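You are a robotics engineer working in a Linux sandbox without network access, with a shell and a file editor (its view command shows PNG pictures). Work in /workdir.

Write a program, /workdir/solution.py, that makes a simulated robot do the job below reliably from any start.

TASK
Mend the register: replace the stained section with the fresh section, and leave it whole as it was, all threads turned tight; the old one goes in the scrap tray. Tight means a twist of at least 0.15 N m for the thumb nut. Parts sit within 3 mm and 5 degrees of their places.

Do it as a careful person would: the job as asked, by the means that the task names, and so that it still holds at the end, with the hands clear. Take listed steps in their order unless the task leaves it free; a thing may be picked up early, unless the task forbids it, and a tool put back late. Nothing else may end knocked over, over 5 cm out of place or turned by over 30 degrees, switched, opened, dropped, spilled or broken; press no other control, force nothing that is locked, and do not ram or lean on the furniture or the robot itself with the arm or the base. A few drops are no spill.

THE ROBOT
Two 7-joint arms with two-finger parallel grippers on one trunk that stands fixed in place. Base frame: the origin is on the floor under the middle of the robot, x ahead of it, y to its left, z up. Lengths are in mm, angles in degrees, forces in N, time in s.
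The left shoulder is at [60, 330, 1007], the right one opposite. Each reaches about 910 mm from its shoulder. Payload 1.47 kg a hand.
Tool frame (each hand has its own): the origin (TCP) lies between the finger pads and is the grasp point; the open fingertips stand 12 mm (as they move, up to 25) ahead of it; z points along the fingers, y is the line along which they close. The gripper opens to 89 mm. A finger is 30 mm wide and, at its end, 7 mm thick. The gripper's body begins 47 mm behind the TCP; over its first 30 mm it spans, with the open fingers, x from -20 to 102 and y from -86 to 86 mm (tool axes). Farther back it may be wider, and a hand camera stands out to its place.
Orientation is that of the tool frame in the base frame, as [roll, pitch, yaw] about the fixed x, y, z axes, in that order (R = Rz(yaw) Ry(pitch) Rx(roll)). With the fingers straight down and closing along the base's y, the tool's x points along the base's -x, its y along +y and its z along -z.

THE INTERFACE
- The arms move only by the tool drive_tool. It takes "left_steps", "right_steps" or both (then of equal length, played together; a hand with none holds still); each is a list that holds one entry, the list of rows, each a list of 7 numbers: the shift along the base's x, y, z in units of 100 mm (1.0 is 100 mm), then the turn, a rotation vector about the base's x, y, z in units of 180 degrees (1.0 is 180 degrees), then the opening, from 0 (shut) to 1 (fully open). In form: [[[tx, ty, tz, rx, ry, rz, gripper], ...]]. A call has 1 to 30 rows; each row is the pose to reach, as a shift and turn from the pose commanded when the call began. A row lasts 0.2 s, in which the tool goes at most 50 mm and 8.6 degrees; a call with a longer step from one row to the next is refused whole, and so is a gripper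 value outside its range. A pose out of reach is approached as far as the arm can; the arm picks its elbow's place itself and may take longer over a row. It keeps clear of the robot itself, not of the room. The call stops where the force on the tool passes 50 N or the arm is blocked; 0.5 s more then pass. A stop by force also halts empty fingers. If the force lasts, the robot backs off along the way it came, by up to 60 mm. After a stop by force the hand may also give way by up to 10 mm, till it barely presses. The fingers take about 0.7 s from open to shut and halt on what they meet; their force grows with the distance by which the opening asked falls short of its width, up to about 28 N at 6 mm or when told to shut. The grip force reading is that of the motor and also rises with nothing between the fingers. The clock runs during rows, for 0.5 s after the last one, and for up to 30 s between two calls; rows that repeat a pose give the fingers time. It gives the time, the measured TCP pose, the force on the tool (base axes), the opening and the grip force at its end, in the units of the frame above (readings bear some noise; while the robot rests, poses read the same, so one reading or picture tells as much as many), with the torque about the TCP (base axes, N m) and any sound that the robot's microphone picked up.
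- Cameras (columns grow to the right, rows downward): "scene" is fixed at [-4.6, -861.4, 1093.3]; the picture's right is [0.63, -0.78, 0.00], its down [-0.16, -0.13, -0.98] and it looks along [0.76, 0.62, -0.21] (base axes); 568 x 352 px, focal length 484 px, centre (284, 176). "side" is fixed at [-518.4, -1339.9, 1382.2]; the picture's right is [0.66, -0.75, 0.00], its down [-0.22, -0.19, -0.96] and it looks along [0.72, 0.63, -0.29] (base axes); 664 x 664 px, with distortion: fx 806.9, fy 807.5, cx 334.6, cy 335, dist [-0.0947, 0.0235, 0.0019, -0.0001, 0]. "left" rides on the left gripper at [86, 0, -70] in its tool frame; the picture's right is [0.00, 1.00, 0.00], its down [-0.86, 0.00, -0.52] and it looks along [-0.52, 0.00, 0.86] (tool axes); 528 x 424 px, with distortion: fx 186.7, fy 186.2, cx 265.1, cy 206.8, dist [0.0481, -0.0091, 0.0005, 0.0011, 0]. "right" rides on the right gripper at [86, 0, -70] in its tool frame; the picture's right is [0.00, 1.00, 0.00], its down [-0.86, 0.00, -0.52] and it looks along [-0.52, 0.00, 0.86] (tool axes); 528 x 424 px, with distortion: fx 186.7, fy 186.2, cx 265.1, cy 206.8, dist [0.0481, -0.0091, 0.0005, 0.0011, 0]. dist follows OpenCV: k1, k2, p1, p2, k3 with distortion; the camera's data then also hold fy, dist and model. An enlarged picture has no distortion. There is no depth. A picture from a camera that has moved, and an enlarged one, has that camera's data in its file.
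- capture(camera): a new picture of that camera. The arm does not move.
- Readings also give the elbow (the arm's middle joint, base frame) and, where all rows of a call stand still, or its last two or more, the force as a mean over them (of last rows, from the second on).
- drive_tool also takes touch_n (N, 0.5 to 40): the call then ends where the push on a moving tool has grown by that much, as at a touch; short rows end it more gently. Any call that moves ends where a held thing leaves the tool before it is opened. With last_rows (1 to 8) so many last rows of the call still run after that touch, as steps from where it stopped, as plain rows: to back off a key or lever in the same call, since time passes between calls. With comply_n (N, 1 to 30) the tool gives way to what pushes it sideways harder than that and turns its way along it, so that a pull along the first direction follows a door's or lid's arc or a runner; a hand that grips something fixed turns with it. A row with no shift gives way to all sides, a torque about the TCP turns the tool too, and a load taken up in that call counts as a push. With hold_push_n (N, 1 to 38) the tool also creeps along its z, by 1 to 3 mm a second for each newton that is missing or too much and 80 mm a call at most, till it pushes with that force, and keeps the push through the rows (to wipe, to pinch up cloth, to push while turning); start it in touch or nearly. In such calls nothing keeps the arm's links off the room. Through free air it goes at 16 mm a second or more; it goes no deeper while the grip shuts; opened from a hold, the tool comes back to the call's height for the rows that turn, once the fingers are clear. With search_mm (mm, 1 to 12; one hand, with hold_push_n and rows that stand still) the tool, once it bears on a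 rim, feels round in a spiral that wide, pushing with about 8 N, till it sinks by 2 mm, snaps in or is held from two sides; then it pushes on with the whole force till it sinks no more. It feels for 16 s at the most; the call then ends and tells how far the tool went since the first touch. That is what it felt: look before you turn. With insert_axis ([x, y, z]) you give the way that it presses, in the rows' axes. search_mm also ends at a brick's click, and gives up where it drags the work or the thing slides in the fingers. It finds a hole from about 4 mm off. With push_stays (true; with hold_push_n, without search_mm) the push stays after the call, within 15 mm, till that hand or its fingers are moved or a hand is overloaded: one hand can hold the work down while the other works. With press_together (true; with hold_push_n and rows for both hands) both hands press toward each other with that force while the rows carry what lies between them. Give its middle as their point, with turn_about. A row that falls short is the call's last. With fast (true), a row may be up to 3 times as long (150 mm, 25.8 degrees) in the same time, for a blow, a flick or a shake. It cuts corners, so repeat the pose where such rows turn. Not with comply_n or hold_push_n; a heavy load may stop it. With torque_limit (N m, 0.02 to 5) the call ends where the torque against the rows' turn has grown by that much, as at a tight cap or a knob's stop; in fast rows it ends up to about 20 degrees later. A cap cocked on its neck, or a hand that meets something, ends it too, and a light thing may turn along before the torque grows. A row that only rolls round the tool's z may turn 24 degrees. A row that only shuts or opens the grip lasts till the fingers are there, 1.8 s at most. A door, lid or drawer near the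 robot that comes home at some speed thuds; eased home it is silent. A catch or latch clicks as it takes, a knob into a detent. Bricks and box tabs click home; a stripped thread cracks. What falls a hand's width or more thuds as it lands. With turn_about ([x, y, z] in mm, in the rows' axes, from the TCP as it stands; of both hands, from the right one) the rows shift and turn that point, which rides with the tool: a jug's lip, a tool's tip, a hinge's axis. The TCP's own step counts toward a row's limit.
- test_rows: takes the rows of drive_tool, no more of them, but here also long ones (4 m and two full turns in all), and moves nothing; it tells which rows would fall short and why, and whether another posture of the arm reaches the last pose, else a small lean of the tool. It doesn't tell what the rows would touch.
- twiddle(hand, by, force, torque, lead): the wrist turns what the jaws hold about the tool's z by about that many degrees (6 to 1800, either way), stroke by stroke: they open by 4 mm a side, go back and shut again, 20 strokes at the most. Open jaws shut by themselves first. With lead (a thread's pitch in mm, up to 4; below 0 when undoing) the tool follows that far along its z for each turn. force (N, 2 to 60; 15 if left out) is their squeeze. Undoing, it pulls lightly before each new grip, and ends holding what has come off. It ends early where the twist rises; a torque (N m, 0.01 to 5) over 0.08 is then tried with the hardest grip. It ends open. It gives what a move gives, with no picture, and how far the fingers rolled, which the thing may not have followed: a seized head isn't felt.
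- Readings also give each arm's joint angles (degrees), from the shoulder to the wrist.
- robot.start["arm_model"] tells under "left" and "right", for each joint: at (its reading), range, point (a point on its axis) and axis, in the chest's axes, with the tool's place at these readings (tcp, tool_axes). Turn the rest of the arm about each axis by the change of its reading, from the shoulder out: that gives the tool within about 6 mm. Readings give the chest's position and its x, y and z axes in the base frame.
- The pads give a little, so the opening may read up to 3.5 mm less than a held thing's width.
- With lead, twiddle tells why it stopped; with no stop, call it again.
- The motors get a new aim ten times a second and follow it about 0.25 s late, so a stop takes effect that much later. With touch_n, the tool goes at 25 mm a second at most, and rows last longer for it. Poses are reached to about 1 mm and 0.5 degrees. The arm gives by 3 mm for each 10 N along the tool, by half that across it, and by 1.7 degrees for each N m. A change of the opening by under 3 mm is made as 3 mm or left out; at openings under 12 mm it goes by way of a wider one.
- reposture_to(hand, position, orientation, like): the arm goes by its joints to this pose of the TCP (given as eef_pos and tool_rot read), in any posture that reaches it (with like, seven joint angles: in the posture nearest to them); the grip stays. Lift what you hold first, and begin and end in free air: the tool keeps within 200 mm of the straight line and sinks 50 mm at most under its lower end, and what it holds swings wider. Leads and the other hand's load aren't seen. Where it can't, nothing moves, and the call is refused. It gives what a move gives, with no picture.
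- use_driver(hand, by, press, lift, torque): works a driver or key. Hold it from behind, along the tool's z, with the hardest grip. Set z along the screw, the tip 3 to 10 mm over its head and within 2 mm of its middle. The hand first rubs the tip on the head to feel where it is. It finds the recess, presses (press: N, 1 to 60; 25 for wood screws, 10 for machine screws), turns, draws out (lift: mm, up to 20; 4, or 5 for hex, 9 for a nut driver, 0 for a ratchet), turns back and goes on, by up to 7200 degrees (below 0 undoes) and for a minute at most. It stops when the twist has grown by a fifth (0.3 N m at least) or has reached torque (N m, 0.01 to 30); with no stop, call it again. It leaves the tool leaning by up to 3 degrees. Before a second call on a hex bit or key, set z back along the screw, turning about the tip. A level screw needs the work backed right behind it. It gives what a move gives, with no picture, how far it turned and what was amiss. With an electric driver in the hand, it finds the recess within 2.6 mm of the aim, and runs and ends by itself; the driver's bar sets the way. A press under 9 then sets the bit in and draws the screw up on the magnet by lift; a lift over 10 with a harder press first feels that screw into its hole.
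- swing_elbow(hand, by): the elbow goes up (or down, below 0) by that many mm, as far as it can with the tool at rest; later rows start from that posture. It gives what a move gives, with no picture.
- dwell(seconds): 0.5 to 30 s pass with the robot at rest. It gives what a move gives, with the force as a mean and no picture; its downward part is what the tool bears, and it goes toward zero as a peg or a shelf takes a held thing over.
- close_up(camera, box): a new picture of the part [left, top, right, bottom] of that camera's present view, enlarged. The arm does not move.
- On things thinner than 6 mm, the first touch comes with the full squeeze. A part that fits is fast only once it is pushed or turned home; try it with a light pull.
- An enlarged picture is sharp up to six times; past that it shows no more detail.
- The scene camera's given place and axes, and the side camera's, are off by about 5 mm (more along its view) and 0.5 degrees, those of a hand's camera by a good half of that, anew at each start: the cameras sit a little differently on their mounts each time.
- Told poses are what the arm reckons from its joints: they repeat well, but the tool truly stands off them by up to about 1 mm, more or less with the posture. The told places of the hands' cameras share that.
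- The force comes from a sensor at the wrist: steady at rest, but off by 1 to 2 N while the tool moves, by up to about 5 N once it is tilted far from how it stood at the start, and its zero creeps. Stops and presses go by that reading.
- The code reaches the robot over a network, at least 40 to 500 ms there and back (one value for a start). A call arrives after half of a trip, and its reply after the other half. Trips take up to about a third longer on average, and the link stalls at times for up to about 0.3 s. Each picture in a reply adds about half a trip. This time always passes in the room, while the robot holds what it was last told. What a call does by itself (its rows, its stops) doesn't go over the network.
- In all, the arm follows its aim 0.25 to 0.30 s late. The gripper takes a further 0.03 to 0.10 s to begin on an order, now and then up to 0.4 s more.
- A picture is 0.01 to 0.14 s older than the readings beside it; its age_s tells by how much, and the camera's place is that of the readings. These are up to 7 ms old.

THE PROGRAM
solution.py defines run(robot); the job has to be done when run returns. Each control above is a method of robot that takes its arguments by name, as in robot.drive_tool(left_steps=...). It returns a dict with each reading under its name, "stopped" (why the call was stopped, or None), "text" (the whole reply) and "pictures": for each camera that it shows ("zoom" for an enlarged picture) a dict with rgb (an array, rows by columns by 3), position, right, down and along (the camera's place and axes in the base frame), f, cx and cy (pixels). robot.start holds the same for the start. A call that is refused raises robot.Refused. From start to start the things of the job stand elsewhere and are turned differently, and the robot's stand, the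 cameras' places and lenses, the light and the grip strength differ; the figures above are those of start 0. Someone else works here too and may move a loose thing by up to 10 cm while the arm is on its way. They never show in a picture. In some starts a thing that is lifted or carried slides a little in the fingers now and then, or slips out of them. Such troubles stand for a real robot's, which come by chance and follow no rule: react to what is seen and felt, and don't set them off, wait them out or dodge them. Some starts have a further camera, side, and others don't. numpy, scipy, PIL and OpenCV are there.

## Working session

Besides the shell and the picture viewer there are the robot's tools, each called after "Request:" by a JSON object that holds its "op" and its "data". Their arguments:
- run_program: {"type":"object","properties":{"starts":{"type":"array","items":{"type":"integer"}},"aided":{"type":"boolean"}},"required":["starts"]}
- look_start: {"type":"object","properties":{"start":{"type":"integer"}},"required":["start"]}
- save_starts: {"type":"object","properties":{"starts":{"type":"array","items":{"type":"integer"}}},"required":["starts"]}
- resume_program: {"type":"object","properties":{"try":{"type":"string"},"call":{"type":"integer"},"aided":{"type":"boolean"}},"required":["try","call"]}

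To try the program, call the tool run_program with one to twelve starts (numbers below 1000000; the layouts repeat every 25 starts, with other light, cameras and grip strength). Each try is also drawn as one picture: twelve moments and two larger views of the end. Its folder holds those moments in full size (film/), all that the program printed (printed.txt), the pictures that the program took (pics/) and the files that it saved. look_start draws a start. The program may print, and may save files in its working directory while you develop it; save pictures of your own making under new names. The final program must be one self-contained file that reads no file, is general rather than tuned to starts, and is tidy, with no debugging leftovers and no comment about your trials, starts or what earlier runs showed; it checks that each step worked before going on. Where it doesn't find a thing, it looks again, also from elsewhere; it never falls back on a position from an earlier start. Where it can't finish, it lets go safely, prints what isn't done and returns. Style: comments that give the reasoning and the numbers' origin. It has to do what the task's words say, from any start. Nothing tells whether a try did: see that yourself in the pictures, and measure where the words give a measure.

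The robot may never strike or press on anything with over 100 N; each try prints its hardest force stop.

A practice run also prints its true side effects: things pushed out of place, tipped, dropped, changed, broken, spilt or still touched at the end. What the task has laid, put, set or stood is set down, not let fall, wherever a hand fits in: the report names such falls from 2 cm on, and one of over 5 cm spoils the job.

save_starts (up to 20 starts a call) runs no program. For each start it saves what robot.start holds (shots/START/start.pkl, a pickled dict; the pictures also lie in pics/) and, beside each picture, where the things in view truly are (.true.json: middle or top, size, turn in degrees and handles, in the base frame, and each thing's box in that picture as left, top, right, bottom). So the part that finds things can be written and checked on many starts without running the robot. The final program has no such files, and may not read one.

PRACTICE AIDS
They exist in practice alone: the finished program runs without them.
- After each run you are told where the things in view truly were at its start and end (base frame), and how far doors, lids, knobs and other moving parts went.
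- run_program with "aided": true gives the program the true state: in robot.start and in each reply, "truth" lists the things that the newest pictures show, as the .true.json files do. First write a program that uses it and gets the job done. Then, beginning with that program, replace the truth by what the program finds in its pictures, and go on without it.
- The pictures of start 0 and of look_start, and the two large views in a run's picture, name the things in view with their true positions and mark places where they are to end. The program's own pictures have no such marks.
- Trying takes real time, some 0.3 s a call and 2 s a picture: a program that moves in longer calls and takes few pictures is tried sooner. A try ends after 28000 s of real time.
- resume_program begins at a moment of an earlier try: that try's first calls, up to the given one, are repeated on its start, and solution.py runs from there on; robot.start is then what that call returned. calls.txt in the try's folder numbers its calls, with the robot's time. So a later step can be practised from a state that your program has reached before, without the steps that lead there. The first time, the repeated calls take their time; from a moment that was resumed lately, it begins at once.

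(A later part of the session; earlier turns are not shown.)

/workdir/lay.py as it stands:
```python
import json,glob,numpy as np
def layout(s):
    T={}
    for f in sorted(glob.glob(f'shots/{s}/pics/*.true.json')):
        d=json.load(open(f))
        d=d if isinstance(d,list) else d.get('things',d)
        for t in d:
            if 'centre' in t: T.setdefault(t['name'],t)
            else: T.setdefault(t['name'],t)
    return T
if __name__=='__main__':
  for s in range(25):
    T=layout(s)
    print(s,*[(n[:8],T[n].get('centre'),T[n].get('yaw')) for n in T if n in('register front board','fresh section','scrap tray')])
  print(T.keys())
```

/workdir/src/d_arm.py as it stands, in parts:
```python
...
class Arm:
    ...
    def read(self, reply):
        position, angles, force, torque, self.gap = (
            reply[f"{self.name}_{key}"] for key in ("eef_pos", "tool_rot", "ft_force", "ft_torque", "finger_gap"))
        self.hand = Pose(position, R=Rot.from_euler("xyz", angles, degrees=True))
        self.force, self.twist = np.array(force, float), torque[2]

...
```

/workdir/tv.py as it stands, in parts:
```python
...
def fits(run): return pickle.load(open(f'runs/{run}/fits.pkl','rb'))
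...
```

```bash
cd /workdir && sed -n 1,430p src/e_job.py
```

```text
# --------------------------------------------------------------------------- the bench

TRIES = 6
EASY_SPAN = 675.0           # from the shoulder: an upright hand works here with 35 mm to spare


class Bench:
    """The things on the work board, and how they are found, picked up and set down."""

    def __init__(self, robot):
        self.arms = [Arm(robot, "right"), Arm(robot, "left")]
        self.board = Thing("work board", (620, 330, 0), [Outline(rectangle(620, 330), 0, PALE, piece=40)])
        self.tray = Thing("scrap tray", (220, 100, 25), [Outline(rectangle(220, 100), 25, RED, RED)])
        self.register = Thing("register", (170, 56, POST_TOP), face("cover", NUT_SEAT, DARK), grip_height=30)
        self.cover = Thing("cover", (170, 56, 8), face("cover", 8, DARK) + holes(8), seat=Pose(COVER_SEAT * UP))
        self.stained = Thing("stained section", (168, 55, 9), face("stained", 9, ANY) + holes(9),
                             seat=Pose(SECTION_SEAT * UP))
        self.fresh = Thing("fresh section", (168, 55, 9), face("fresh", 9, ANY) + holes(9, (0, 0, -1)))
        # A nut has twelve flats, 23.2 mm across. Held 3 mm up, the fingertips stay off the cover.
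        nut_shape = [Outline(circle(11.6), 11, ANY, BRASS), Outline(circle(3.3, n=8), 11, ANY)]
        self.nuts = [Thing("thumb nut", (24, 24, 11), nut_shape, 3, Pose(at(foot, NUT_SEAT))) for foot in POSTS]
        self.things = [self.register, self.tray, self.fresh, self.cover, self.stained, *self.nuts]
        self.reserved = {}      # places kept free for things that are yet to be laid there

    def use(self, arm):
        """One hand works over the board at a time."""
        for other in self.arms:
            if other is not arm:
                other.retire()
        return arm

    def nearest_arm(self, p):
        return min(self.arms, key=lambda arm: arm.span(p))

    # ---- room

    def lying(self, *but):
        return [thing for thing in self.things if thing.pose and not thing.seat and thing not in but]

    def room(self, thing, places, yaw, but=None):
        """Free space round the thing if it lay there. Tall neighbours count as nearer: the fingers widen upward."""
        taken = [(other, other.pose) for other in self.lying(but)] + list(self.reserved.items())
        return np.min([thing.apart(places, yaw, other, pose) - other.size[2] / 4
                       for other, pose in taken if other is not thing], 0)

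    def inside(self, places):
        """How far places lie within the board's ends, and within its sides."""
        return (self.board.size / 2 - np.abs(self.board.pose.inv()(places)))[..., :2]

    def merit(self, thing, places, yaw, arms, but=None):
        """How good these places are for the thing: roomy, well on the board and in easy reach, all in mm."""
        room, inside = self.room(thing, places, yaw, but), self.inside(places)
        extents = [thing.extent(self.board.pose.yaw + turn - yaw) for turn in (0, 90)]
        overhang = np.maximum(np.add(extents, 5) - inside, 0).sum(-1)
        tipping = np.maximum(25 - inside.min(-1), 0)
        too_far = np.array([np.maximum(arm.span(places) - EASY_SPAN, 0) for arm in arms])
        return (np.minimum(room, 20) + 0.5 * np.minimum(room, 40) - 0.3 * overhang - 5 * tipping
                - np.sum(0.3 * too_far + 3 * np.clip(too_far - 25, 0, 30), 0))

    def free_place(self, thing, near, yaws, arms, but=None):
        """The best pose on a grid over the board; among equals, the nearest and the first of the yaws.
        Gives its merit too."""
        places = self.board.pose(box_corners(*(np.arange(-half, half, 5) for half in self.board.size[:2] / 2), [0]))
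        merits = np.array([self.merit(thing, places, yaw, arms, but) - 0.3 * k for k, yaw in enumerate(yaws)])
        merits -= 0.06 * np.linalg.norm((places - near)[:, :2], axis=1)
        k, best = np.unravel_index(np.argmax(merits), merits.shape)
        return Pose(places[best], yaws[k]), merits[k, best]

    # ---- finding

    def plausible(self, thing, pose):
        """On or by the board, and not the thing's twin or some other thing that is known to lie there."""
        return self.inside(pose.p).min() > -120 and all(
            np.linalg.norm((pose.p - other.pose.p)[:2]) > 20 for other in self.lying(thing, self.register, self.tray))

    def survey(self):
        """Find the board and what lies on it, roughly, from about 300 mm over a bench of common height."""
        for x, y in (540, -45), (480, 60), (580, -150):
            for arm in sorted(self.arms, key=lambda arm: -arm.side * y):
                place = np.array([x, y + 155 * arm.side, 1030.0])
                # With the wrist near the end of its range, the camera looks ahead past the fingers.
                arm.travel(hand_pose(np.r_[place, arm.azimuth(place) + 28 * arm.side, 0, -14]))
            views = [arm.view() for arm in self.arms]
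            for thing in self.board, self.register, self.tray, self.fresh:
                if thing.pose:
                    continue
                # The two cameras do not agree yet, so each is asked alone.
                if thing is self.board:
                    found = [spot([view], thing.shape, box_corners([720], [-60], [710, 730, 750, 770, 790]), 250, LEVEL)
                             for view in views]
                else:
                    found = [spot([view], thing.shape, [self.board.pose.p], 400, LEVEL,
                                  lambda pose: self.inside(pose.p).min() > -40) for view in views]
                pose, share = max(found, key=lambda result: result[1])
                if share < FOUND:
                    break
                thing.pose = pose
            else:
                return
        raise Stuck(f"the {thing.name} is not to be seen")

    def feel_board(self):
        """Each hand touches a bare place. If they disagree, one has come down on something else."""
        heights = []
        for arm in self.arms:
            near = self.board.pose.p + [-100, arm.side * np.random.uniform(0, 150), 0]
            place = self.free_place(self.nuts[0], near, [0], [arm])[0].p
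            arm.floor = place[2]
            heights.append(self.use(arm).feel_height(place, 25))
        if None in heights or np.ptp(heights) > 3:
            raise Mishap("the height of the work board is uncertain")
        for arm, height in zip(self.arms, heights):
            arm.floor = height
        for thing in self.board, *self.lying():
            thing.pose = thing.pose.level(np.mean(heights))

    def as_felt(self, arm, pose):
        """The arms reckon heights up to 1 mm apart; what lies on the board lies where this one felt it."""
        return pose.level(arm.floor) if abs(pose.p[2] - arm.floor) < 2.5 and pose.tilt < 2.5 else pose

    def look(self, arm, thing):
        """Find the thing from where the hand is, where it lay or as far off as someone may have moved it."""
        view, last = arm.view(thing.corners(margin=22)), self.as_felt(arm, thing.pose)
        pose, share = fit([view], thing.shape, last, 10)
        reversed_pose, reversed_share = fit([view], thing.shape, pose.turned(180))
        if reversed_share > share + 0.08:
            pose, share = reversed_pose, reversed_share
        if share < FOUND + 0.1:
            other, other_share = spot([arm.view()], thing.shape, [last.p], 130, FLAT, lambda p: self.plausible(thing, p))
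            if other_share > share and np.linalg.norm(other.p - pose.p) > 3:
                pose = other
            share = max(share, other_share)
        if share >= FOUND:
            thing.pose = pose
        return share >= FOUND

    def look_around(self, arm, centre, height, count, points=None):
        """Views of a place from several sides, by rolling the wrist from the nearer end of its range."""
        views = []
        for roll in np.linspace(-135, 135, count) * (1 if arm.roll(arm.hand) < 0 else -1):
            yaw = arm.mid_yaw(centre) + roll
            arm.travel(upright(at(centre, arm.floor + height) + 25 * heading(yaw), yaw))
            views.append(arm.view(points))
        return views

    def search(self, thing):
        """Look for a thing at any height and tilt, first where it was last, then over either half of the board."""
        places = [thing.pose.p, *self.board.pose([[-160, 0, 0], [160, 0, 0], [0, 0, 0]])]
        for _ in range(len(places)):
            place = places.pop(0)
            arm = self.use(self.nearest_arm(place))
            views = self.look_around(arm, place, 190, 3)
            heights = arm.floor + (np.arange(0, POST_TOP, 12) if thing.lost else np.zeros(1))
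            pose, share = spot(views, thing.shape, [at(place, z) for z in heights], 200,
                               LEVEL if thing in self.nuts else FALLEN, lambda p: self.plausible(thing, p))
            if share < FOUND:
                continue
            if np.linalg.norm((pose.p - place)[:2]) < 70:
                thing.pose, thing.lost = self.as_felt(arm, pose), False
                return
            places.insert(0, pose.p)        # too far off to be measured well: look again from over it
        raise Mishap(f"the {thing.name} is not to be seen")

    def approach(self, thing, plan):
        """Hover over a thing until it is seen where it was expected. plan() gives an arm, the hand's pose
        in the thing's axes and whatever else it decides; the last plan is returned."""
        subject = self.register if thing.seat else thing

        def planned():
            if thing.seat:
                thing.pose = self.register.pose * thing.seat
            arm, hold, *rest = plan()
            return arm, thing.pose * hold, rest

        for _ in range(5):
            if subject.lost:
                self.search(subject)
            arm, pose, rest = planned()
            self.use(arm).travel(pose.nudged([0, 0, -60, 0, 0, 0]).shifted(30 * UP))
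            if not self.look(arm, subject):
                self.search(subject)
            now_arm, now_pose, rest = planned()
            if now_arm is arm and now_pose.close_to(pose, 12, 10):
                if abs(arm.aim[3] - arm.stance(pose, unwind=True)[3]) > 20:     # a search has turned the hand away
                    arm.travel(pose)
                return arm, now_pose, *rest
        raise Mishap(f"the {thing.name} does not stay in its place")

    def calibrate(self, arm):
        """Learn how the camera sits on the hand: seen from four sides, the register must be in one place."""
        register = self.register
        self.approach(register, lambda: (arm, self.choose_hold(register, arms=[arm])[1]))
        views = self.look_around(arm, register.pose.p, 140, 4, register.corners(margin=18))
        alone = [fit([view], register.shape, register.pose, 14)[0] for view in views]
        pose = Pose(np.mean([one.p for one in alone], 0), alone[0].yaw)
        mount = arm.mount.copy()
        mount[:3] += np.mean([view.camera.R.inv().apply(pose.p - one.p) for view, one in zip(views, alone)], 0)
        for _ in range(2):
            pose, share = fit(views, register.shape, pose, mount=mount)
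        if share < FOUND + 0.1:
            raise Mishap(f"the {arm.name} camera's views of the register disagree")
        arm.mount, register.pose = mount, pose

    # ---- handling

    def choose_hold(self, thing, goals=(), arms=None):
        """The plainest grip across the thing that an arm can take now and keep at one of the goals.

        Far things are reached by leaning the hand and taking them nearer their end."""
        options = []
        turns = range(0, 360, 30 if thing in self.nuts else 180)
        for arm, turn, lean, goal in product(arms or self.arms, turns, range(-10, 31, 5), goals or [thing.pose]):
            toward_end = np.clip(2 * (lean - 10), 0, max(thing.size[0] / 2 - 30, 0))
            hold = tips_at(toward_end * heading(turn) + thing.grip_height * UP, turn, lean, thing.size[1])
            poses = [thing.pose * hold, goal * hold]
            stretch = max(arm.stretch(pose) for pose in poses)
            if stretch <= STRETCH_LIMIT:
                wound_up = sum(max(abs(arm.roll(pose)) - 150, 0) for pose in poses)
                way = np.linalg.norm(poses[0].p - arm.hand.p) + abs(arm.roll(poses[0]) - arm.roll(arm.hand))
                options.append((12 * abs(lean) + max(stretch - 590, 0) + 2 * wound_up + 0.05 * way, arm, hold, goal))
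        return min(options, key=lambda option: option[0])[1:] if options else None

    def reach_for(self, thing, goals=()):
        """Bring the open fingers down on either side of a thing; gives the arm and the goal that suits its grip."""
        def plan():
            choice = self.choose_hold(thing, goals) or self.choose_hold(thing)
            if not choice:
                raise Mishap(f"the {thing.name} is out of reach")
            return choice

        arm, pose, goal = self.approach(thing, plan)
        if goals and goal not in goals:
            raise Mishap(f"no hand reaches both the {thing.name} and its place")
        arm.aim_gap = thing.size[1] + (12 if arm.mount.any() else 28)   # wider while the camera is uncertain
        arm.settle(pose.shifted((thing.size[2] - thing.grip_height + 12) * UP), 0.6)
        if arm.lower(pose.p[2]) and arm.hand.p[2] > pose.p[2] + 3:
            raise Mishap(f"the fingers met something on their way to the {thing.name}")
        return arm, goal

    def check_shut(self, arm, thing):
        """The pads give, so the opening reads up to 3.5 mm less than the thing is wide."""
        if not -4 < arm.gap - thing.size[1] < 3:
            raise Mishap(f"the {thing.name} is not between the fingers")

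    def pick(self, thing, goals=()):
        arm, goal = self.reach_for(thing, goals)
        arm.fingers(0)
        self.check_shut(arm, thing)
        self.lift(arm, thing)
        return arm, goal

    def lift(self, arm, thing):
        """Raise a gripped thing straight up until it is free of whatever it lay in."""
        grip = arm.hand.inv() * thing.pose
        # The pads have centred it between them and turned it square to them.
        askew = wrap(grip.yaw, 30 if thing in self.nuts else 180)
        arm.grip = Pose(grip.p * [1, 0, 1], R=Rot.from_euler("z", -askew, degrees=True) * grip.R)
        arm.held, thing.seat = thing, None
        rise = arm.floor + self.headroom(thing, thing.pose) - thing.corners()[:, 2].min()
        # The heaviest thing, the register, weighs under 3 N; much more means that it has caught.
        if arm.shift(max(rise, 8) * UP, step=5, touch_n=10):
            raise Mishap(f"the {thing.name} does not come free")
        self.check_grip(arm)

    def check_grip(self, arm):
        """See how the thing lies in the fingers, in which it may have slid."""
        thing = arm.held
        if arm.mount.any():
            pose = arm.hand * arm.grip
            view = arm.view(thing.corners(pose, margin=15), mask_load=False)
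            give = FLAT if thing in self.nuts else HELD
            pose, share = fit([view], thing.shape, fit([view], thing.shape, pose, 6, give)[0], 0, give)
            if share >= FOUND:
                arm.grip = arm.hand.inv() * pose
                return True
        return False

    def headroom(self, thing, pose):
        """How high over the board the thing has to be to pass this pose."""
        return 12 + max([other.size[2] for other in self.lying(thing) if thing.apart(pose.p, pose.yaw, other, other.pose) < 25], default=0)

    def carry(self, arm, goal):
        """Take the held thing to above its goal, no higher than need be, since it may slip."""
        thing, end = arm.held, arm.stance(arm.drawn_in(goal * arm.grip.inv()), unwind=True)
        end[2] = arm.aim[2]
        stances = [arm.aim, *arm.route(end, 30)]
        poses = [hand_pose(stance) * arm.grip for stance in stances]
        hang = end[2] - min(thing.corners(pose)[:, 2].min() for pose in poses)
        needs = [arm.floor + hang + self.headroom(thing, pose) for pose in poses]
        for height, leg in groupby(zip(np.maximum(needs[:-1], needs[1:]), stances[1:]), key=lambda row: row[0]):
            if abs(height - arm.aim[2]) > 3:
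                arm.shift((height - arm.aim[2]) * UP, step=20)
            arm.play([np.r_[stance[:2], arm.aim[2], stance[3:]] for _, stance in leg])

    def let_go(self, arm):
        thing, arm.held = arm.held, None
        thing.pose = self.as_felt(arm, arm.hand * arm.grip)
        self.reserved.pop(thing, None)
        arm.fingers(thing.size[1] + 9)      # the tray has room for little more
        arm.rise()

    def set_down(self, arm, goal):
        """Lower the held thing until it is felt to bear, and only then open."""
        thing, goal = arm.held, self.as_felt(arm, goal)
        self.carry(arm, goal)
        self.check_grip(arm)
        pose = goal * arm.grip.inv()
        arm.settle(Pose(at(pose.p, arm.aim[2]), R=pose.R), 1.0)
        if not arm.lower(pose.p[2] - 12) or arm.hand.p[2] > pose.p[2] + 12:
            raise Mishap(f"the {thing.name} does not come to rest where it should")
        self.let_go(arm)

    def park(self, arm, arms=None):
        """Lay the held thing on a free place within reach of these arms."""
        now = arm.hand * arm.grip
        widest = 0 if arm.held in self.nuts else 90 if np.hypot(*arm.aim[4:]) < 12 else 30
        turns = [turn for turn in sorted(range(-widest, widest + 1, 15), key=abs)
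                 if turn == 0 or abs(arm.roll(arm.hand) + turn) < 155]
        self.set_down(arm, self.free_place(arm.held, now.p, now.yaw + np.array(turns), {arm, *(arms or ())})[0])

    def choose_hook(self, thing):
        """Both fingertips just behind the thing's far side, as upright and as near its middle as reach allows."""
        arm = self.nearest_arm(thing.pose.p)
        far = -np.sign(thing.pose.inv()(arm.shoulder)[1])
        options = []
        for lean, along in product(range(15, 56, 5), np.linspace(-0.33, 0.33, 9) * thing.size[0]):
            # The leaning fingers have to pass the thing's upper edge on their way down.
            behind = thing.size[1] / 2 + 3 + (thing.size[2] - 3) * np.tan(np.radians(lean)) + 15 * np.cos(np.radians(lean))
            hook = tips_at(np.array([along, far * behind, 3.0]), -90 * far, lean, 0.28 * thing.size[0])
            options.append((30 * max(arm.stretch(thing.pose * hook) - STRETCH_LIMIT, 0) + lean + abs(along), hook))
        return arm, min(options, key=lambda option: option[0])[1]

    def rake(self, thing):
        """Draw a thing that lies too far off to be gripped a little nearer with the fingertips."""
        arm, pose = self.approach(thing, lambda: self.choose_hook(thing))
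        arm.aim_gap = 0.28 * thing.size[0]
        arm.settle(pose.shifted((thing.size[2] + 10) * UP), 1.0)
        if arm.lower(pose.p[2]):
            arm.shift(1.5 * UP)
        # The fingers' friction lets the pull stray by 30 degrees, toward free room and the board's middle.
        pulls = np.array([55 * heading(arm.aim[3] + stray) for stray in (0, -10, 10, -20, 20, -30, 30)])
        pull = pulls[np.argmax(self.merit(thing, thing.pose.p + pulls, thing.pose.yaw, [arm]))]
        start = arm.hand.p
        arm.shift(pull, step=5, touch_n=8)
        thing.pose = thing.pose.shifted(at(arm.hand.p - start, 0))
        arm.shift(-0.08 * pull + 6 * UP)
        arm.rise()

    def fetch(self, thing, goals):
        """Bring a loose thing to where an upright hand can take it to one of the goals."""
        for _ in range(8):
            choice = self.choose_hold(thing, goals)
            if choice and choice[1].tilt > 179:
                return
            if self.choose_hold(thing):
                arm, _ = self.pick(thing)
                reaches = arm.span(goals[0].p) < EASY_SPAN + 30
                self.park(arm, [] if reaches else [self.nearest_arm(goals[0].p)])
            else:
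                self.rake(thing)
        raise Mishap(f"the {thing.name} cannot be brought within reach")

    def clear_hands(self):
        """Lay down what a failed step has left in a hand, and draw the fingers out of the work."""
        for arm in self.arms:
            if arm.held:
                self.park(arm)
            elif arm.aim[2] < arm.floor + CLEAR - 10:
                arm.fingers(max(arm.aim_gap, min(arm.gap + 9, FULL_GAP)) if arm.aim_gap == 0 else arm.aim_gap)
                arm.rise()

    def persist(self, step, *arguments):
        for _ in range(TRIES):
            try:
                self.clear_hands()
                return step(*arguments)
            except (Mishap, self.arms[0].robot.Refused) as mishap:
                reason = str(mishap)
                print(f"Trying again: {reason}.")
        raise Stuck(reason)


# --------------------------------------------------------------------------- the job

STROKE = 270.0      # fits the wrist's range, and as a multiple of 30 leaves the nut's flats facing the pads
STROKE_LEAD = THREAD_PITCH * STROKE / 360
SEATED = 0.08       # twist that tells a seated nut from a running one: four times the sensor's noise
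TIGHT = 0.25        # the 0.15 asked for, with room for that noise and for the nut to relax
HOLD_DOWN = 12.0    # left alone, the register turns with the nut from 0.15 on; this push makes that fivefold


class Repair(Bench):
    def post(self, index, z):
        return self.register.pose(at(POSTS[index], z))

    def workable(self):
        """Both hands reach the register's middle upright, and one of them each post."""
        register = self.register
        return (all(arm.span(register.pose.p) < EASY_SPAN + 30 for arm in self.arms)
                and all(self.nearest_arm(p).span(p) < EASY_SPAN + 25 for p in register.pose(POSTS))
                and self.inside(register.pose(POSTS)).min() > 15)

    def draw_up_register(self):
        """Set the register crosswise between the arms, unless it stands well already."""
        register = self.register
        if self.workable() and not register.lost:
            return
        crosswise = register.pose.yaw + wrap(90 - register.pose.yaw, 180)
        wishes = register, at((600, 0), 0), crosswise + np.array([0, -15, 15]), self.arms
        goal, merit = self.free_place(*wishes)
        best, best_merit = self.free_place(*wishes, but=self.fresh)
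        if merit < best_merit - 20:         # the fresh section lies on the only good place
            goal = self.reserved[register] = best
            self.park(self.pick(self.fresh)[0])
        self.set_down(*self.pick(register, [goal]))

    def place_for_cover(self):
        pose = self.register.pose
        yaws = pose.yaw + np.array(sorted(range(-75, 91, 15), key=abs))
        return max((self.free_place(self.cover, pose.p, yaws, [arm]) for arm in self.arms), key=lambda found: found[1])[0]

    def lay_out(self):
        """Get the fresh section to hand, and keep the nuts from taking the room that the cover needs."""
        self.fetch(self.fresh, [self.register.pose])
        self.reserved[self.cover] = self.place_for_cover()

    def turn_nut(self, arm, by, push, step=22.5, **options):
        """Roll the wrist with the nut, following the thread and pushing down; tells whether a limit ended it."""
        rows = int(np.ceil(abs(by) / step))
        start = arm.aim - np.eye(6)[2] * GIVE[2] * push
```

```bash
cd /workdir && sed -n '431,$p' src/e_job.py; cat src/z_dev.py; cat build.sh lg
```

```text
        turn = np.array([0, 0, THREAD_PITCH / 360, 1, 0, 0]) * by
        if push > TOUCH:
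            arm.play([start])
        return arm.play([start + turn * (k + 1) / rows for k in range(rows)], **options)

    def regrip(self, arm, nut, place, yaw):
        """Open, roll the wrist to the yaw with the TCP at the place, and shut on the nut again."""
        here, goal = np.r_[arm.aim[:2], max(arm.aim[2], place[2]), arm.aim[3:]], np.r_[place, yaw, 0, 0]
        back = [np.r_[place, stance[3], 0, 0] for stance in np.linspace(here, goal, int(abs(yaw - here[3]) / 23) + 2)]
        arm.play([here, *back, goal], [nut.size[1] + 9] * (len(back) + 1) + [0])
        self.check_shut(arm, nut)

    def stroke_start(self, arm, direction):
        """The yaw near one end of the wrist's range at which the pads meet flats of the nut, as they do now."""
        yaw = arm.mid_yaw(arm.hand.p) - direction * STROKE / 2
        return yaw + wrap(arm.aim[3] - yaw, 30)

    def take_nut_off(self, nut):
        if not nut.seat:
            return self.search(nut) if nut.lost else None
        arm, _ = self.reach_for(nut)
        seated = at(nut.pose.p, arm.floor + NUT_SEAT + nut.grip_height + tip_length(nut.size[1]))
        start = self.stroke_start(arm, 1)
        for stroke in range(16):
            risen = nut.seat.p[2] - NUT_SEAT
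            self.regrip(arm, nut, seated + risen * UP, start)
            self.turn_nut(arm, STROKE, *((HOLD_DOWN, 15) if stroke == 0 else (0,)))
            nut.seat.p[2] = NUT_SEAT + min(risen + STROKE_LEAD, THREAD_LENGTH)
            if risen + STROKE_LEAD >= THREAD_LENGTH:
                # A free nut weighs 0.35 N; one that still holds lifts the register's end with over 1.5 N.
                arm.shift(2.5 * UP)
                arm.play([arm.aim] * 3)
                if arm.free_force[2] - arm.force[2] < 1.0:
                    nut.pose = Pose(arm.hand((tip_length(arm.gap) + nut.grip_height) * UP), arm.aim[3])
                    self.lift(arm, nut)
                    return self.park(arm)
                arm.shift(-2.5 * UP)
        raise Mishap("a thumb nut does not come off")

    def lay_open(self, kind, top):
        """From now on the register shows this layer and the bare posts, and can be gripped only by its back board."""
        self.register.shape, self.register.grip_height = face(kind, top, DARK) + posts(top), 2.0

    def take_cover_off(self):
        if self.cover.seat or self.cover.lost:
            place = self.place_for_cover()
            self.set_down(*self.pick(self.cover, [place, place.turned(180)]))
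        self.lay_open("stained", COVER_SEAT)

    def tray_places(self):
        return [self.tray.pose.turned(turn).shifted(TRAY_FLOOR * UP) for turn in (0, 180)]

    def scrap_stained(self):
        arm = self.nearest_arm(self.tray.pose.p)
        self.approach(self.tray, lambda: (arm, self.tray.pose.inv() * upright(self.tray.pose.p + 90 * UP, arm.mid_yaw(self.tray.pose.p))))
        arm, goal = self.pick(self.stained, self.tray_places())
        self.set_down(arm, goal)

    def sight_posts(self, arm, seat, aside, indices):
        """Hold the load beside its seat, so that the camera sees past it, and measure the posts."""
        register = self.register
        for _ in range(3):
            before = register.pose
            hand = (before * Pose(aside[1] * heading(90)) * seat * arm.grip.inv()).nudged([-aside[0], 0, 0, 0, 0, 0])
            self.carry(arm, hand * arm.grip)
            if not self.look(arm, register):
                register.lost = True
            if register.lost or not self.workable():
                break
            if register.pose.close_to(before, 10, 10):
                shape = [register.shape[-2:][k] for k in indices]
                views = arm.details([self.post(k, (seat.p[2] + POST_TOP) / 2) for k in indices])
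                # The layers lie on the posts with 0.8 mm of play.
                pose, share = fit(views, shape, register.pose, 0, np.array([1, 1, 0.01, 0.01, 0.01, 0.01 + 0.8 * (len(indices) > 1)]))
                if share >= FOUND:
                    register.pose = pose
                return
        raise Mishap("the register is not where it stood")

    def slip_over_posts(self, arm, goal):
        """Lower the held part over the posts to its goal. Where it bears on a tip, it feels round in widening circles."""
        self.carry(arm, goal)
        self.check_grip(arm)
        if arm.held not in self.nuts:
            pose = arm.hand * arm.grip
            pose, share = fit(arm.details(pose(POSTS + arm.held.size[2] * UP)), arm.held.shape[-2:], pose, 0,
                              np.array([1, 1, 0.01, 0.01, 0.01, 0.5]))
            if share >= FOUND:
                arm.grip = arm.hand.inv() * pose
        pose = goal * arm.grip.inv()
        on_tips = pose.p[2] + arm.floor + POST_TOP - goal.p[2]
        arm.settle(Pose(at(pose.p, on_tips + 4), R=pose.R), 0.3)
        centre = arm.stance(pose)
        arm.lower(pose.p[2] - 3)
        for radius in 1.2, 2.0, 2.8:
            if arm.hand.p[2] < on_tips - 2.5:
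                break
            ring = [np.r_[at(centre, arm.aim[2]) + radius * heading(angle), centre[3:]] for angle in range(0, 400, 40)]
            arm.play(ring, hold_push_n=4)
        if on_tips - 2.5 > arm.hand.p[2] > pose.p[2] + 1.5:
            arm.lower(pose.p[2] - 3)
        if arm.hand.p[2] > pose.p[2] + 2:
            raise Mishap(f"the {arm.held.name} does not go over the posts")

    def put_plate_on(self, plate, height, kind):
        self.draw_up_register()
        seat = Pose(height * UP)
        self.fetch(plate, [self.register.pose * seat])
        arm, _ = self.pick(plate, [self.register.pose * seat])
        self.sight_posts(arm, seat, (50, 60), (0, 1))
        self.slip_over_posts(arm, self.register.pose * seat)
        self.let_go(arm)
        plate.seat = seat
        self.lay_open(kind, height + plate.size[2])

    def put_nut_on(self, nut, index):
        if nut.seat:
            arm, _ = self.reach_for(nut)
        else:
            self.draw_up_register()
            # With the pads in line with the register, the camera sees all of it past the fingers.
            seats = [Pose(at(POSTS[index], NUT_SEAT + THREAD_LENGTH), turn) for turn in range(0, 360, 90)]
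            goals = [self.register.pose * seat for seat in seats]
            self.fetch(nut, goals)
            arm, _ = self.pick(nut, goals)
            yaw = arm.mid_yaw(self.post(index, 0))
            yaw += wrap(self.register.pose.yaw + 90 - yaw, 180)
            seat = Pose(seats[0].p, (upright(np.zeros(3), yaw) * arm.grip).yaw - self.register.pose.yaw)
            self.sight_posts(arm, seat, (60, 0), [index])
            self.slip_over_posts(arm, self.register.pose * seat)
            arm.held, nut.seat = None, seat
            self.turn_nut(arm, self.stroke_start(arm, 1) - arm.aim[3], TOUCH)
        seated = at(self.post(index, 0), arm.floor + NUT_SEAT + nut.grip_height + tip_length(nut.size[1]))
        snug = False
        for _ in range(18):
            risen = nut.seat.p[2] - NUT_SEAT
            self.regrip(arm, nut, seated + risen * UP, self.stroke_start(arm, -1))
            if snug and self.turn_nut(arm, -STROKE / 2, HOLD_DOWN, 4.5, torque_limit=TIGHT):
                break
            snug = not snug and self.turn_nut(arm, -STROKE, TOUCH, torque_limit=SEATED)
            nut.seat.p[2] = NUT_SEAT + max(risen - STROKE_LEAD, 0)
        else:
            raise Mishap("a thumb nut does not come tight")
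        arm.play([np.r_[arm.aim[:2], arm.hand.p[2], arm.aim[3:]]] * 2, [0, nut.size[1] + 9])
        top = arm.feel_height(self.post(index, NUT_SEAT + nut.size[2]), 9)
        if top is None or abs(top - arm.floor - NUT_SEAT - nut.size[2]) > 1.5:
            raise Mishap("a thumb nut is not down on the cover")

    def put_back(self, home):
        self.register.shape, self.register.grip_height = face("cover", NUT_SEAT, DARK), 30
        if not self.register.pose.close_to(home, 15, 10) or self.register.lost:
            self.set_down(*self.pick(self.register, [home]))

    def steps(self):
        yield "look over the bench", self.survey
        yield "feel the height of the work board", self.feel_board
        home = self.register.pose
        yield "bring the register within reach", self.draw_up_register
        for arm in self.arms:
            yield f"calibrate the {arm.name} camera", self.calibrate, arm
        yield "bring the fresh section within reach", self.lay_out
        for nut in self.nuts:
            yield "take a thumb nut off", self.take_nut_off, nut
        yield "take the cover off", self.take_cover_off
        yield "put the stained section in the scrap tray", self.scrap_stained
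        yield "put the fresh section in", self.put_plate_on, self.fresh, SECTION_SEAT, "fresh"
        yield "put the cover on", self.put_plate_on, self.cover, COVER_SEAT, "cover"
        for index, nut in enumerate(self.nuts):
            yield "screw a thumb nut on", self.put_nut_on, nut, index
        yield "put the register back", self.put_back, home


def run(robot):
    job = Repair(robot)
    try:
        for words, *step in job.steps():
            job.persist(*step)
    except Stuck as reason:
        print(f"Not done: {words}: {reason}")
    for arm in job.arms:
        arm.retire()


# ===== development logging =====
import sys,time,traceback,pickle
np.set_printoptions(precision=2,suppress=True,linewidth=200)
_LOG=[None]; _T=[0.0]; _N=[0]; _TRUTH={}; _VIEWS=[]; _FITS=[]
def log(*a):
    if _LOG[0] is None: _LOG[0]=open('log.txt','w')
    print(f'[{_N[0]} {_T[0]:.0f}]',*a,file=_LOG[0],flush=True)
def _who(k=2,n=4):
    f=sys._getframe(k); out=[]
    while f and len(out)<n:
        nm=f.f_code.co_name
        if nm in('persist','_persist'): break
        if not nm.startswith(('_','<')) and nm not in('play','move','shift'): out.append(nm)
        f=f.f_back
    return '<'.join(out)
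Pose.__repr__=lambda s:f'({s.p[0]:.1f} {s.p[1]:.1f} {s.p[2]:.1f} y{s.yaw:.1f}'+(f' t{s.tilt:.1f})' if s.tilt>.05 else ')')
class _Robot:
    def __init__(s,r): s.r=r; s.start=r.start; s.Refused=r.Refused
    def __getattr__(s,n):
        def _call(**k):
            _N[0]+=1
            o=getattr(s.r,n)(**k); _T[0]=o.get('t',_T[0])
            if n=='drive_tool':
                a='left' if 'left_steps' in k else 'right'
                ex=[l for l in o['text'].split('\n') if not l.startswith(('t:','left_','right_','chest','left joints','right joints','stopped'))]
                log(' ',a[0],_who(n=3),len(k[a+'_steps'][0]),{x:y for x,y in k.items() if 'steps' not in x} or '',o[a+'_eef_pos'],o[a+'_tool_rot'],'F',o[a+'_ft_force'],'T',o[a+'_ft_torque'],'g',o[a+'_finger_gap'],'J7',o[a+'_joint angles'][6],(o['stopped'] or '')[:60],ex or '')
            elif o.get('truth'):
                for t in o['truth']:
                    key=t['name']; c=t.get('centre',t.get('top'))
                    val=(tuple(c),t.get('yaw'),t.get('tilt'))
                    if 'centre' not in t or key not in('register back board','register front board','thumb nut','stained section','fresh section','scrap tray'): continue
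                    if val not in _TRUTH.setdefault(key,[])[-(3 if 'nut' in key else 1):]:
                        _TRUTH[key].append(val); log('      TRUTH',key,*val)
            return o
        return _call
_view=Arm.view
def _v(s,*a,**k):
    v=_view(s,*a,**k); v.n=_N[0]
    v.meta=dict(n=v.n,arm=s.name,mount=s.mount.copy(),hand=(s.hand.p,s.hand.R.as_quat()),gap=s.gap,load=s.held.corners(s.hand*s.grip,margin=2) if s.held and k.get('mask_load',True) else None)
    return v
Arm.view=_v
_fit=fit; _spot=spot; _D=[0]
def fit(views,shape,pose,reach=0.0,give=FLAT,mount=None):
    r=_fit(views,shape,pose,reach,give,mount)
    if not _D[0]:
        log('    fit',_who(),[v.n for v in views],pose,'->',r[0],f'q={r[1]:.2f}',mount if mount is not None else '')
        _FITS.append(dict(who=_who(),views=[v.meta for v in views],shape=[(type(o).__name__,o.__dict__) for o in shape],pose=(pose.p,pose.R.as_quat()),out=(r[0].p,r[0].R.as_quat()),reach=reach,give=give,q=r[1]))
    return r
def spot(views,shape,centres,radius,give=FLAT,*a):
    _D[0]+=1; t=time.process_time()
    try: r=_spot(views,shape,centres,radius,give,*a)
    finally: _D[0]-=1
    log('    spot',_who(),[v.n for v in views],r[0],f'q={r[1]:.2f}',f'{time.process_time()-t:.1f}s')
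    _FITS.append(dict(who='spot<'+_who(),views=[v.meta for v in views],shape=[(type(o).__name__,o.__dict__) for o in shape],centres=np.array(centres),radius=radius,out=r[0] and (r[0].p,r[0].R.as_quat()),give=give,q=r[1]))
    return r
_p=Bench.persist
def _persist(s,step,*a):
    log('STEP',step.__name__,*[getattr(x,'name',x) for x in a])
    r=_p(s,step,*a)
    log('STATE',repr(dict(arms=[(float(x.floor),np.round(x.mount,3).tolist()) for x in s.arms],things=[t.pose and np.round([*t.pose.p,t.pose.yaw],2).tolist() for t in [s.board]+s.things])))
    return r
Bench.persist=_persist
_mi=Mishap.__init__
def _m(s,*a): _mi(s,*a); log('MISHAP',*a)
Mishap.__init__=_m
_run=run
def run(robot):
    t=time.time()
    try: _run(_Robot(robot))
    except Exception: log(traceback.format_exc()); print(traceback.format_exc()[-700:])
    pickle.dump(_FITS,open('fits.pkl','wb'))
    print('sim',_T[0],'calls',_N[0],'real',round(time.time()-t))
#!/bin/bash
cd /workdir
if [ "$1" = final ]; then cat src/[a-f]_*.py > solution.py; else cat src/[a-f]_*.py src/z_dev.py $1 > solution.py; fi
python3 -c "import solution" && wc -l solution.py
#!/bin/bash
# lg run from to [all]
awk -v a=$2 -v b=$3 '{n=substr($1,2)+0} n>=a&&n<=b' /workdir/runs/$1/log.txt | grep -v "STATE\|miniature\|leaflet\|brass knob\|TRUTH scrap tray.*None" | if [ -z "$4" ]; then grep -v "^\[[0-9 ]*\]   [lr] "; else cat; fi | sed 's/  */ /g; s/, / /g; s/\.0\([ )]\)/\1/g; s/approach<reach_for/ar/' | cut -c1-${W:-200}
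```

View /workdir/start0/pics/000_left.png

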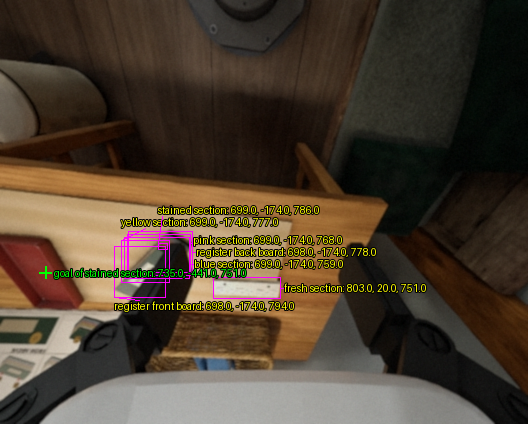

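```bash
cd /workdir && ls runs | tail -5; ls runs/010*/ | head -30; cat tv.py; cat mock.py; head -30 runs/010*0/calls.txt
```

```text
009_start22
009_start5
009_start6
010_start0
010_start9
runs/010_start0/:
calls.txt
film
film.png
fits.pkl
log.txt
pics
printed.txt
solution.py

runs/010_start9/:
calls.txt
film
film.png
fits.pkl
log.txt
pics
printed.txt
solution.py
import json,glob,time,pickle,sys,os
from PIL import Image
exec(''.join(open(f).read() for f in sorted(glob.glob('/workdir/src/[a-f]_*.py'))))
np.set_printoptions(precision=2,suppress=True,linewidth=160)
Pose.__repr__=lambda s:f'({s.p[0]:.1f} {s.p[1]:.1f} {s.p[2]:.1f} y{s.yaw:.1f}'+(f' t{s.tilt:.1f})' if s.tilt>.05 else ')')
P=lambda t:Pose(t[0],R=Rot.from_quat(t[1]))
def load(run,m):
    f=glob.glob(f'runs/{run}/pics/{m["n"]:03d}_*.png')[0]
    p=json.load(open(f.replace('.png','.json'))); p['rgb']=np.array(Image.open(f).convert('RGB'))
    v=View(p,m['mount'],P(m['hand']),m['gap']); v.rgb=p['rgb']; v.n=m['n']; v.hand=P(m['hand'])
    if m['load'] is not None: v.hide(m['load'])
    return v
def shape_of(f):
    out=[]
    for c,d in f['shape']:
        o=object.__new__(globals()[c]); o.__dict__.update(d); out.append(o)
    return out
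def fits(run): return pickle.load(open(f'runs/{run}/fits.pkl','rb'))
def draw(v,shape,pose,k=1,text='',gamma=.8):
    rgb=255*(v.rgb/255.)**gamma
    im=cv2.resize((rgb*(0.75+0.25*v.free[...,None])+np.array([0,0,50])*(1-v.free[...,None])).clip(0,255).astype(np.uint8),None,fx=k,fy=k,interpolation=cv2.INTER_CUBIC if k>=1 else cv2.INTER_AREA)
    for o in shape if pose else ():
        for m,h,c,w in o.pieces(pose.inv()(v.camera.p)):
            a,b=v.project(pose(np.array([m-h*.6,m+h*.6])))
            if max(abs(a).max(),abs(b).max())<3000: cv2.line(im,tuple((((a+.5)*k-.5)*16).astype(int).tolist()),tuple((((b+.5)*k-.5)*16).astype(int).tolist()),(255,0,255),1,cv2.LINE_AA,4)
    cv2.putText(im,f'{v.n} {text}',(3,14),0,.5,(0,255,255),1,cv2.LINE_AA)
    return im
def sheet(ims,cols,f='view/m.png'):
    h=max(i.shape[0] for i in ims); w=max(i.shape[1] for i in ims)
    W=np.zeros((h*((len(ims)+cols-1)//cols),w*cols,3),np.uint8)
    for k,i in enumerate(ims): W[k//cols*h:k//cols*h+i.shape[0],k%cols*w:k%cols*w+i.shape[1]]=i
    Image.fromarray(W).save(f)
if __name__=='__main__':
    ims=[]; n=sum('start' not in a for a in sys.argv[1:]); k=1 if n<=6 else .75
    for a in sys.argv[1:]:
        if 'start' in a: run=a; F=fits(run); continue
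        fs=[(f,m) for f in F for m in f['views'] if m['n']==int(a)]
        f,m=max(fs[::-1],key=lambda x:x[0]['q']); ims.append(draw(load(run,m),shape_of(f),f['out'] and P(f['out']),k,f"{f['who'][:16]} q={f['q']:.2f}"))
    sheet(ims,3 if k==1 else 4)
"""kinematic mock: checks logic, row limits and room on all layouts"""
import pickle,glob,sys
from lay import layout
from PIL import Image
exec(''.join(open(f).read() for f in sorted(glob.glob('src/[a-f]_*.py'))))
np.set_printoptions(precision=1,suppress=True,linewidth=200)
import json,os
BOARDS={0:(700,-200,-98),2:(775,0,-90),5:(735,-90,-92),6:(784,-20,-92),8:(700,20,-86),13:(700,-90,-95),17:(690,40,-83),18:(720,-5,-92),21:(730,20,-90)}
if os.path.exists('boards.json'): BOARDS.update({int(k):v for k,v in json.load(open('boards.json')).items()})
class Mock:
    class Refused(Exception): pass
    def __init__(s,n):
        s.start=pickle.load(open(f'shots/{n}/start.pkl','rb')); s.o={k:v for k,v in s.start.items() if k!='pictures'}; s.t=0; s.turn=0; s.calls=0; s.worst=0; s.roll=0
    def drive_tool(s,**k):
        a='left' if 'left_steps' in k else 'right'; arm=[x for x in s.job.arms if x.name==a][0]; o=s.o; J=s.job
        P=Pose(o[a+'_eef_pos'],R=Rot.from_euler('xyz',o[a+'_tool_rot'],degrees=True)); last=P; o['stopped']=None; s.calls+=1
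        for r in k[a+'_steps'][0]:
            r=np.array(r); Q=Pose(P.p+100*r[:3],R=Rot.from_rotvec(180*r[3:6],degrees=True)*P.R)
            d=(last.R.inv()*Q.R).as_rotvec(degrees=True)
            assert np.linalg.norm(Q.p-last.p)<50 and (np.linalg.norm(d)<8.6 or (np.linalg.norm(d)<24 and np.hypot(*d[:2])<1 and np.linalg.norm(Q.p-last.p)<2)),(d,Q.p-last.p)
            last=Q; s.t+=.2; s.worst=max(s.worst,arm.stretch(Q))
            if 'torque_limit' in k:
                s.turn+=abs(d[2])
                if s.turn>2200:
                    o['stopped']='torque'
                    if k['torque_limit']>.2: s.turn=0
                    break
        g=r[6]*89
        if g==0: g=23 if (arm.held in J.nuts or o[a+'_finger_gap']<53) else 55
        if k.get('touch_n')==TOUCH:
            if arm.held:
                p=Q*arm.grip; z=arm.held.corners(p)[:,2].min(); sup=s.z0
                if arm.held is not J.register and J.register.apart(J.register.pose.p,J.register.pose.yaw,type('x',(),dict(extent=lambda a:0)),p)<0: sup+=NUT_SEAT+6.5 if arm.held in J.nuts else COVER_SEAT if arm.held is J.cover else SECTION_SEAT
                if np.linalg.norm((p.p-J.tray.pose.p)[:2])<30: sup+=4
            else: z=Q.p[2]-tip_length(g); sup=s.z0+(62.6 if abs(g-12)<.1 and np.linalg.norm((Q.p-J.register.pose.p)[:2])<60 else 0)
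            if z<sup: Q.p[2]+=sup-z; o['stopped']='touch'
        s.t+=.8
        o[a+'_eef_pos']=Q.p; o[a+'_tool_rot']=Q.R.as_euler('xyz',degrees=True); o[a+'_finger_gap']=g
        return o
def trial(n,rng=None):
    T=layout(n); m=Mock(n); J=m.job=Repair(m); z=m.z0=T['register back board']['foot_top_z'][0]; notes=[]; drawn=[]
    def survey():
        b=T.get('short work board'); b=BOARDS.get(n) or (*b['centre'][:2],b['yaw'])
        J.board.pose=Pose(at(b,z),b[2]); J.tray.pose=Pose(at(T['scrap tray']['top'],z),T['scrap tray']['yaw']+90)
        for t,nm in((J.register,'register back board'),(J.fresh,'fresh section')): t.pose=Pose(at(T[nm]['centre'],z),T[nm]['yaw'])
        while rng:
            t=[J.register,J.fresh,J.tray][rng.integers(3)]; p=t.pose.shifted(rng.uniform(30,100)*heading(rng.uniform(0,360))).turned(rng.uniform(-30,30))
            if min(t.apart(p.p,p.yaw,o) for o in J.lying(t))>15 and J.inside(p.p).min()>40 and J.nearest_arm(p.p).span(p.p)<(835 if t is J.fresh else 780): t.pose=p; break
        for t in J.board,*J.lying(): drawn.append((t,t.pose,1))
    J.survey=survey
    def cal(arm): J.use(arm); arm.mount[0]=1e-3
    J.calibrate=cal; J.look=lambda *a,**k:True; J.check_grip=lambda *a,**k:True; J.verify=lambda *a,**k:True
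    Arm.details=Arm.view=lambda *a,**k:None
    globals()['fit']=lambda v,s,p,*a,**k:(p,1.0)
    sd=J.set_down; rk=J.rake
    def set_down(arm,goal):
        t=arm.held; notes.append(f"{arm.name[0]}:{t.name[:3]} r{J.room(t,goal.p,goal.yaw,J.tray if t is J.stained else None):.0f} s{arm.span(goal.p):.0f}"+(f" L{180-arm.hand.tilt:.0f}" if arm.hand.tilt<179 else '')); drawn.append((t,goal,2)); sd(arm,goal)
    def rake(t): notes.append('RAKE'); rk(t)
    J.set_down=set_down; J.rake=rake
    try:
        for w,*st in J.steps(): J.persist(*st)
    except Stuck as e: notes.append('STUCK '+str(e))
    print(n,f't{m.t:.0f} n{m.calls} w{m.worst:.0f}',' | '.join(notes))
    im=np.full((240,420,3),255,np.uint8)
    for t,p,w in drawn:
        c=p(np.c_[rectangle(*t.size[:2]),np.zeros(4)]); col=dict(w=(150,120,60),s=(200,0,0),r=(0,140,0),f=(0,0,255),c=(0,0,0),t=(220,160,0))[t.name[0]]
        cv2.polylines(im,[np.c_[(370-c[:,1])*.45,(990-c[:,0])*.45].astype(np.int32)],True,col,w)
    cv2.putText(im,str(n),(5,20),0,.6,(0,0,0)); return im
if __name__=='__main__':
    rng=np.random.default_rng(int(sys.argv[1])) if len(sys.argv)>1 else None
    ims=[trial(n,rng) for n in range(25)]
    Image.fromarray(np.vstack([np.hstack(ims[i*5:i*5+5]) for i in range(5)])).save('view/lay.png')
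1 1.9 s drive_tool
2 3.5 s drive_tool
3 3.8 s capture
4 4.2 s capture
5 7.9 s drive_tool
6 10.5 s drive_tool
7 10.7 s capture
8 11.1 s capture
9 14.1 s drive_tool
10 16.7 s drive_tool
11 18.1 s drive_tool
12 20.7 s drive_tool
13 22.5 s drive_tool
14 24.7 s drive_tool
15 28.1 s drive_tool
16 29.5 s drive_tool
17 32.1 s drive_tool
18 33.9 s drive_tool
19 37.1 s drive_tool
20 40.1 s drive_tool
21 40.4 s close_up
22 41.9 s drive_tool
23 45.9 s drive_tool
24 47.8 s drive_tool
25 50.0 s drive_tool
26 53.0 s drive_tool
27 54.0 s drive_tool
28 55.6 s drive_tool
29 57.0 s drive_tool
30 58.5 s drive_tool
```

```bash
cd /workdir && ls runs/010_start0/pics | head -20; ./lg 010_start0 0 25; python3 - <<'E'
import re
s=open('/workdir/tv.py').read()
s=s.replace("""    f=glob.glob(f'runs/{run}/pics/{m["n"]:03d}_*.png')[0]
""","""    f=picfile(run,m['n'])
""").replace("def load(run,m):","""def picfile(run,n):
    ns=sorted({m['n'] for f in fits(run) for m in f['views']})
    if os.path.exists(f'runs/{run}/views.txt'): ns=[int(x) for x in open(f'runs/{run}/views.txt').read().split()]
    fs=sorted(f for f in glob.glob(f'runs/{run}/pics/*.png') if '/000_' not in f)
    assert len(ns)==len(fs),(len(ns),len(fs))
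    return fs[ns.index(n)]
def load(run,m):""")
open('/workdir/tv.py','w').write(s)
E
python3 tv.py 010_start0 3 4 7 8 010_start9 3 4
```

```text
000_left.json
000_left.png
000_right.json
000_right.png
000_scene.json
000_scene.png
000_side.json
000_side.png
003_right.json
003_right.png
004_left.json
004_left.png
008_right.json
008_right.png
009_left.json
009_left.png
027_zoom.json
027_zoom.png
041_zoom.json
041_zoom.png
[0 0] STEP survey
[3 4] TRUTH register back board (698 -174 778) -47 0
[3 4] TRUTH yellow section (699 -174 777) -47 0
[3 4] TRUTH fresh section (803 20 751) 85 0
[3 4] TRUTH register front board (698 -174 794) -47 0
[3 4] TRUTH thumb nut (672 -123 804) -47 0
[3 4] TRUTH thumb nut (748 -203 804) -47 0
[3 4] TRUTH stained section (699 -174 786) -47 0
[4 4] spot survey [3] (722.7 -206.7 747 y82) q=0.72 0.7s
[4 4] spot survey [4] (714.8 -205.8 749.9 y81.8) q=0.94 0.7s
[4 4] spot survey [3] (703.5 -172.9 746.3 y-46.3) q=0.90 0.2s
[4 4] spot survey [4] (696.5 -175.5 748.5 y-46.5) q=0.95 0.2s
[4 4] spot survey [3] None q=0.00 0.0s
[4 4] spot survey [4] (749.2 -440.7 740.8 y159.1) q=0.31 0.1s
[7 10] TRUTH short work board (718 -206 742) -98 0
[8 10] spot survey [7] (748.9 -462.3 733.3 y171.6) q=0.79 0.1s
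[8 10] spot survey [8] None q=0.00 0.0s
[8 10] spot survey [7] (803.7 15.1 747.7 y85.1) q=0.90 0.2s
[8 10] spot survey [8] (799.5 20.5 750.8 y84.6) q=0.90 0.2s
[8 10] STEP feel_board
[18 34] STEP draw_up_register
[21 40] TRUTH scrap tray (735 -441 759) -98 0
[21 40] TRUTH laundry basket (1059 -90 793) -97 0
[21 40] TRUTH blue t-shirt (1064 -82 780) None None
[21 40] fit look<ar<pick [21] (696.5 -175.5 746.2 y-46.5) -> (696.7 -178.7 746.3 y-46.5) q=0.97 
[21 40] fit look<ar<pick [21] (696.7 -178.7 746.3 y133.5) -> (696.8 -178.6 746.3 y133.5) q=0.62 
```

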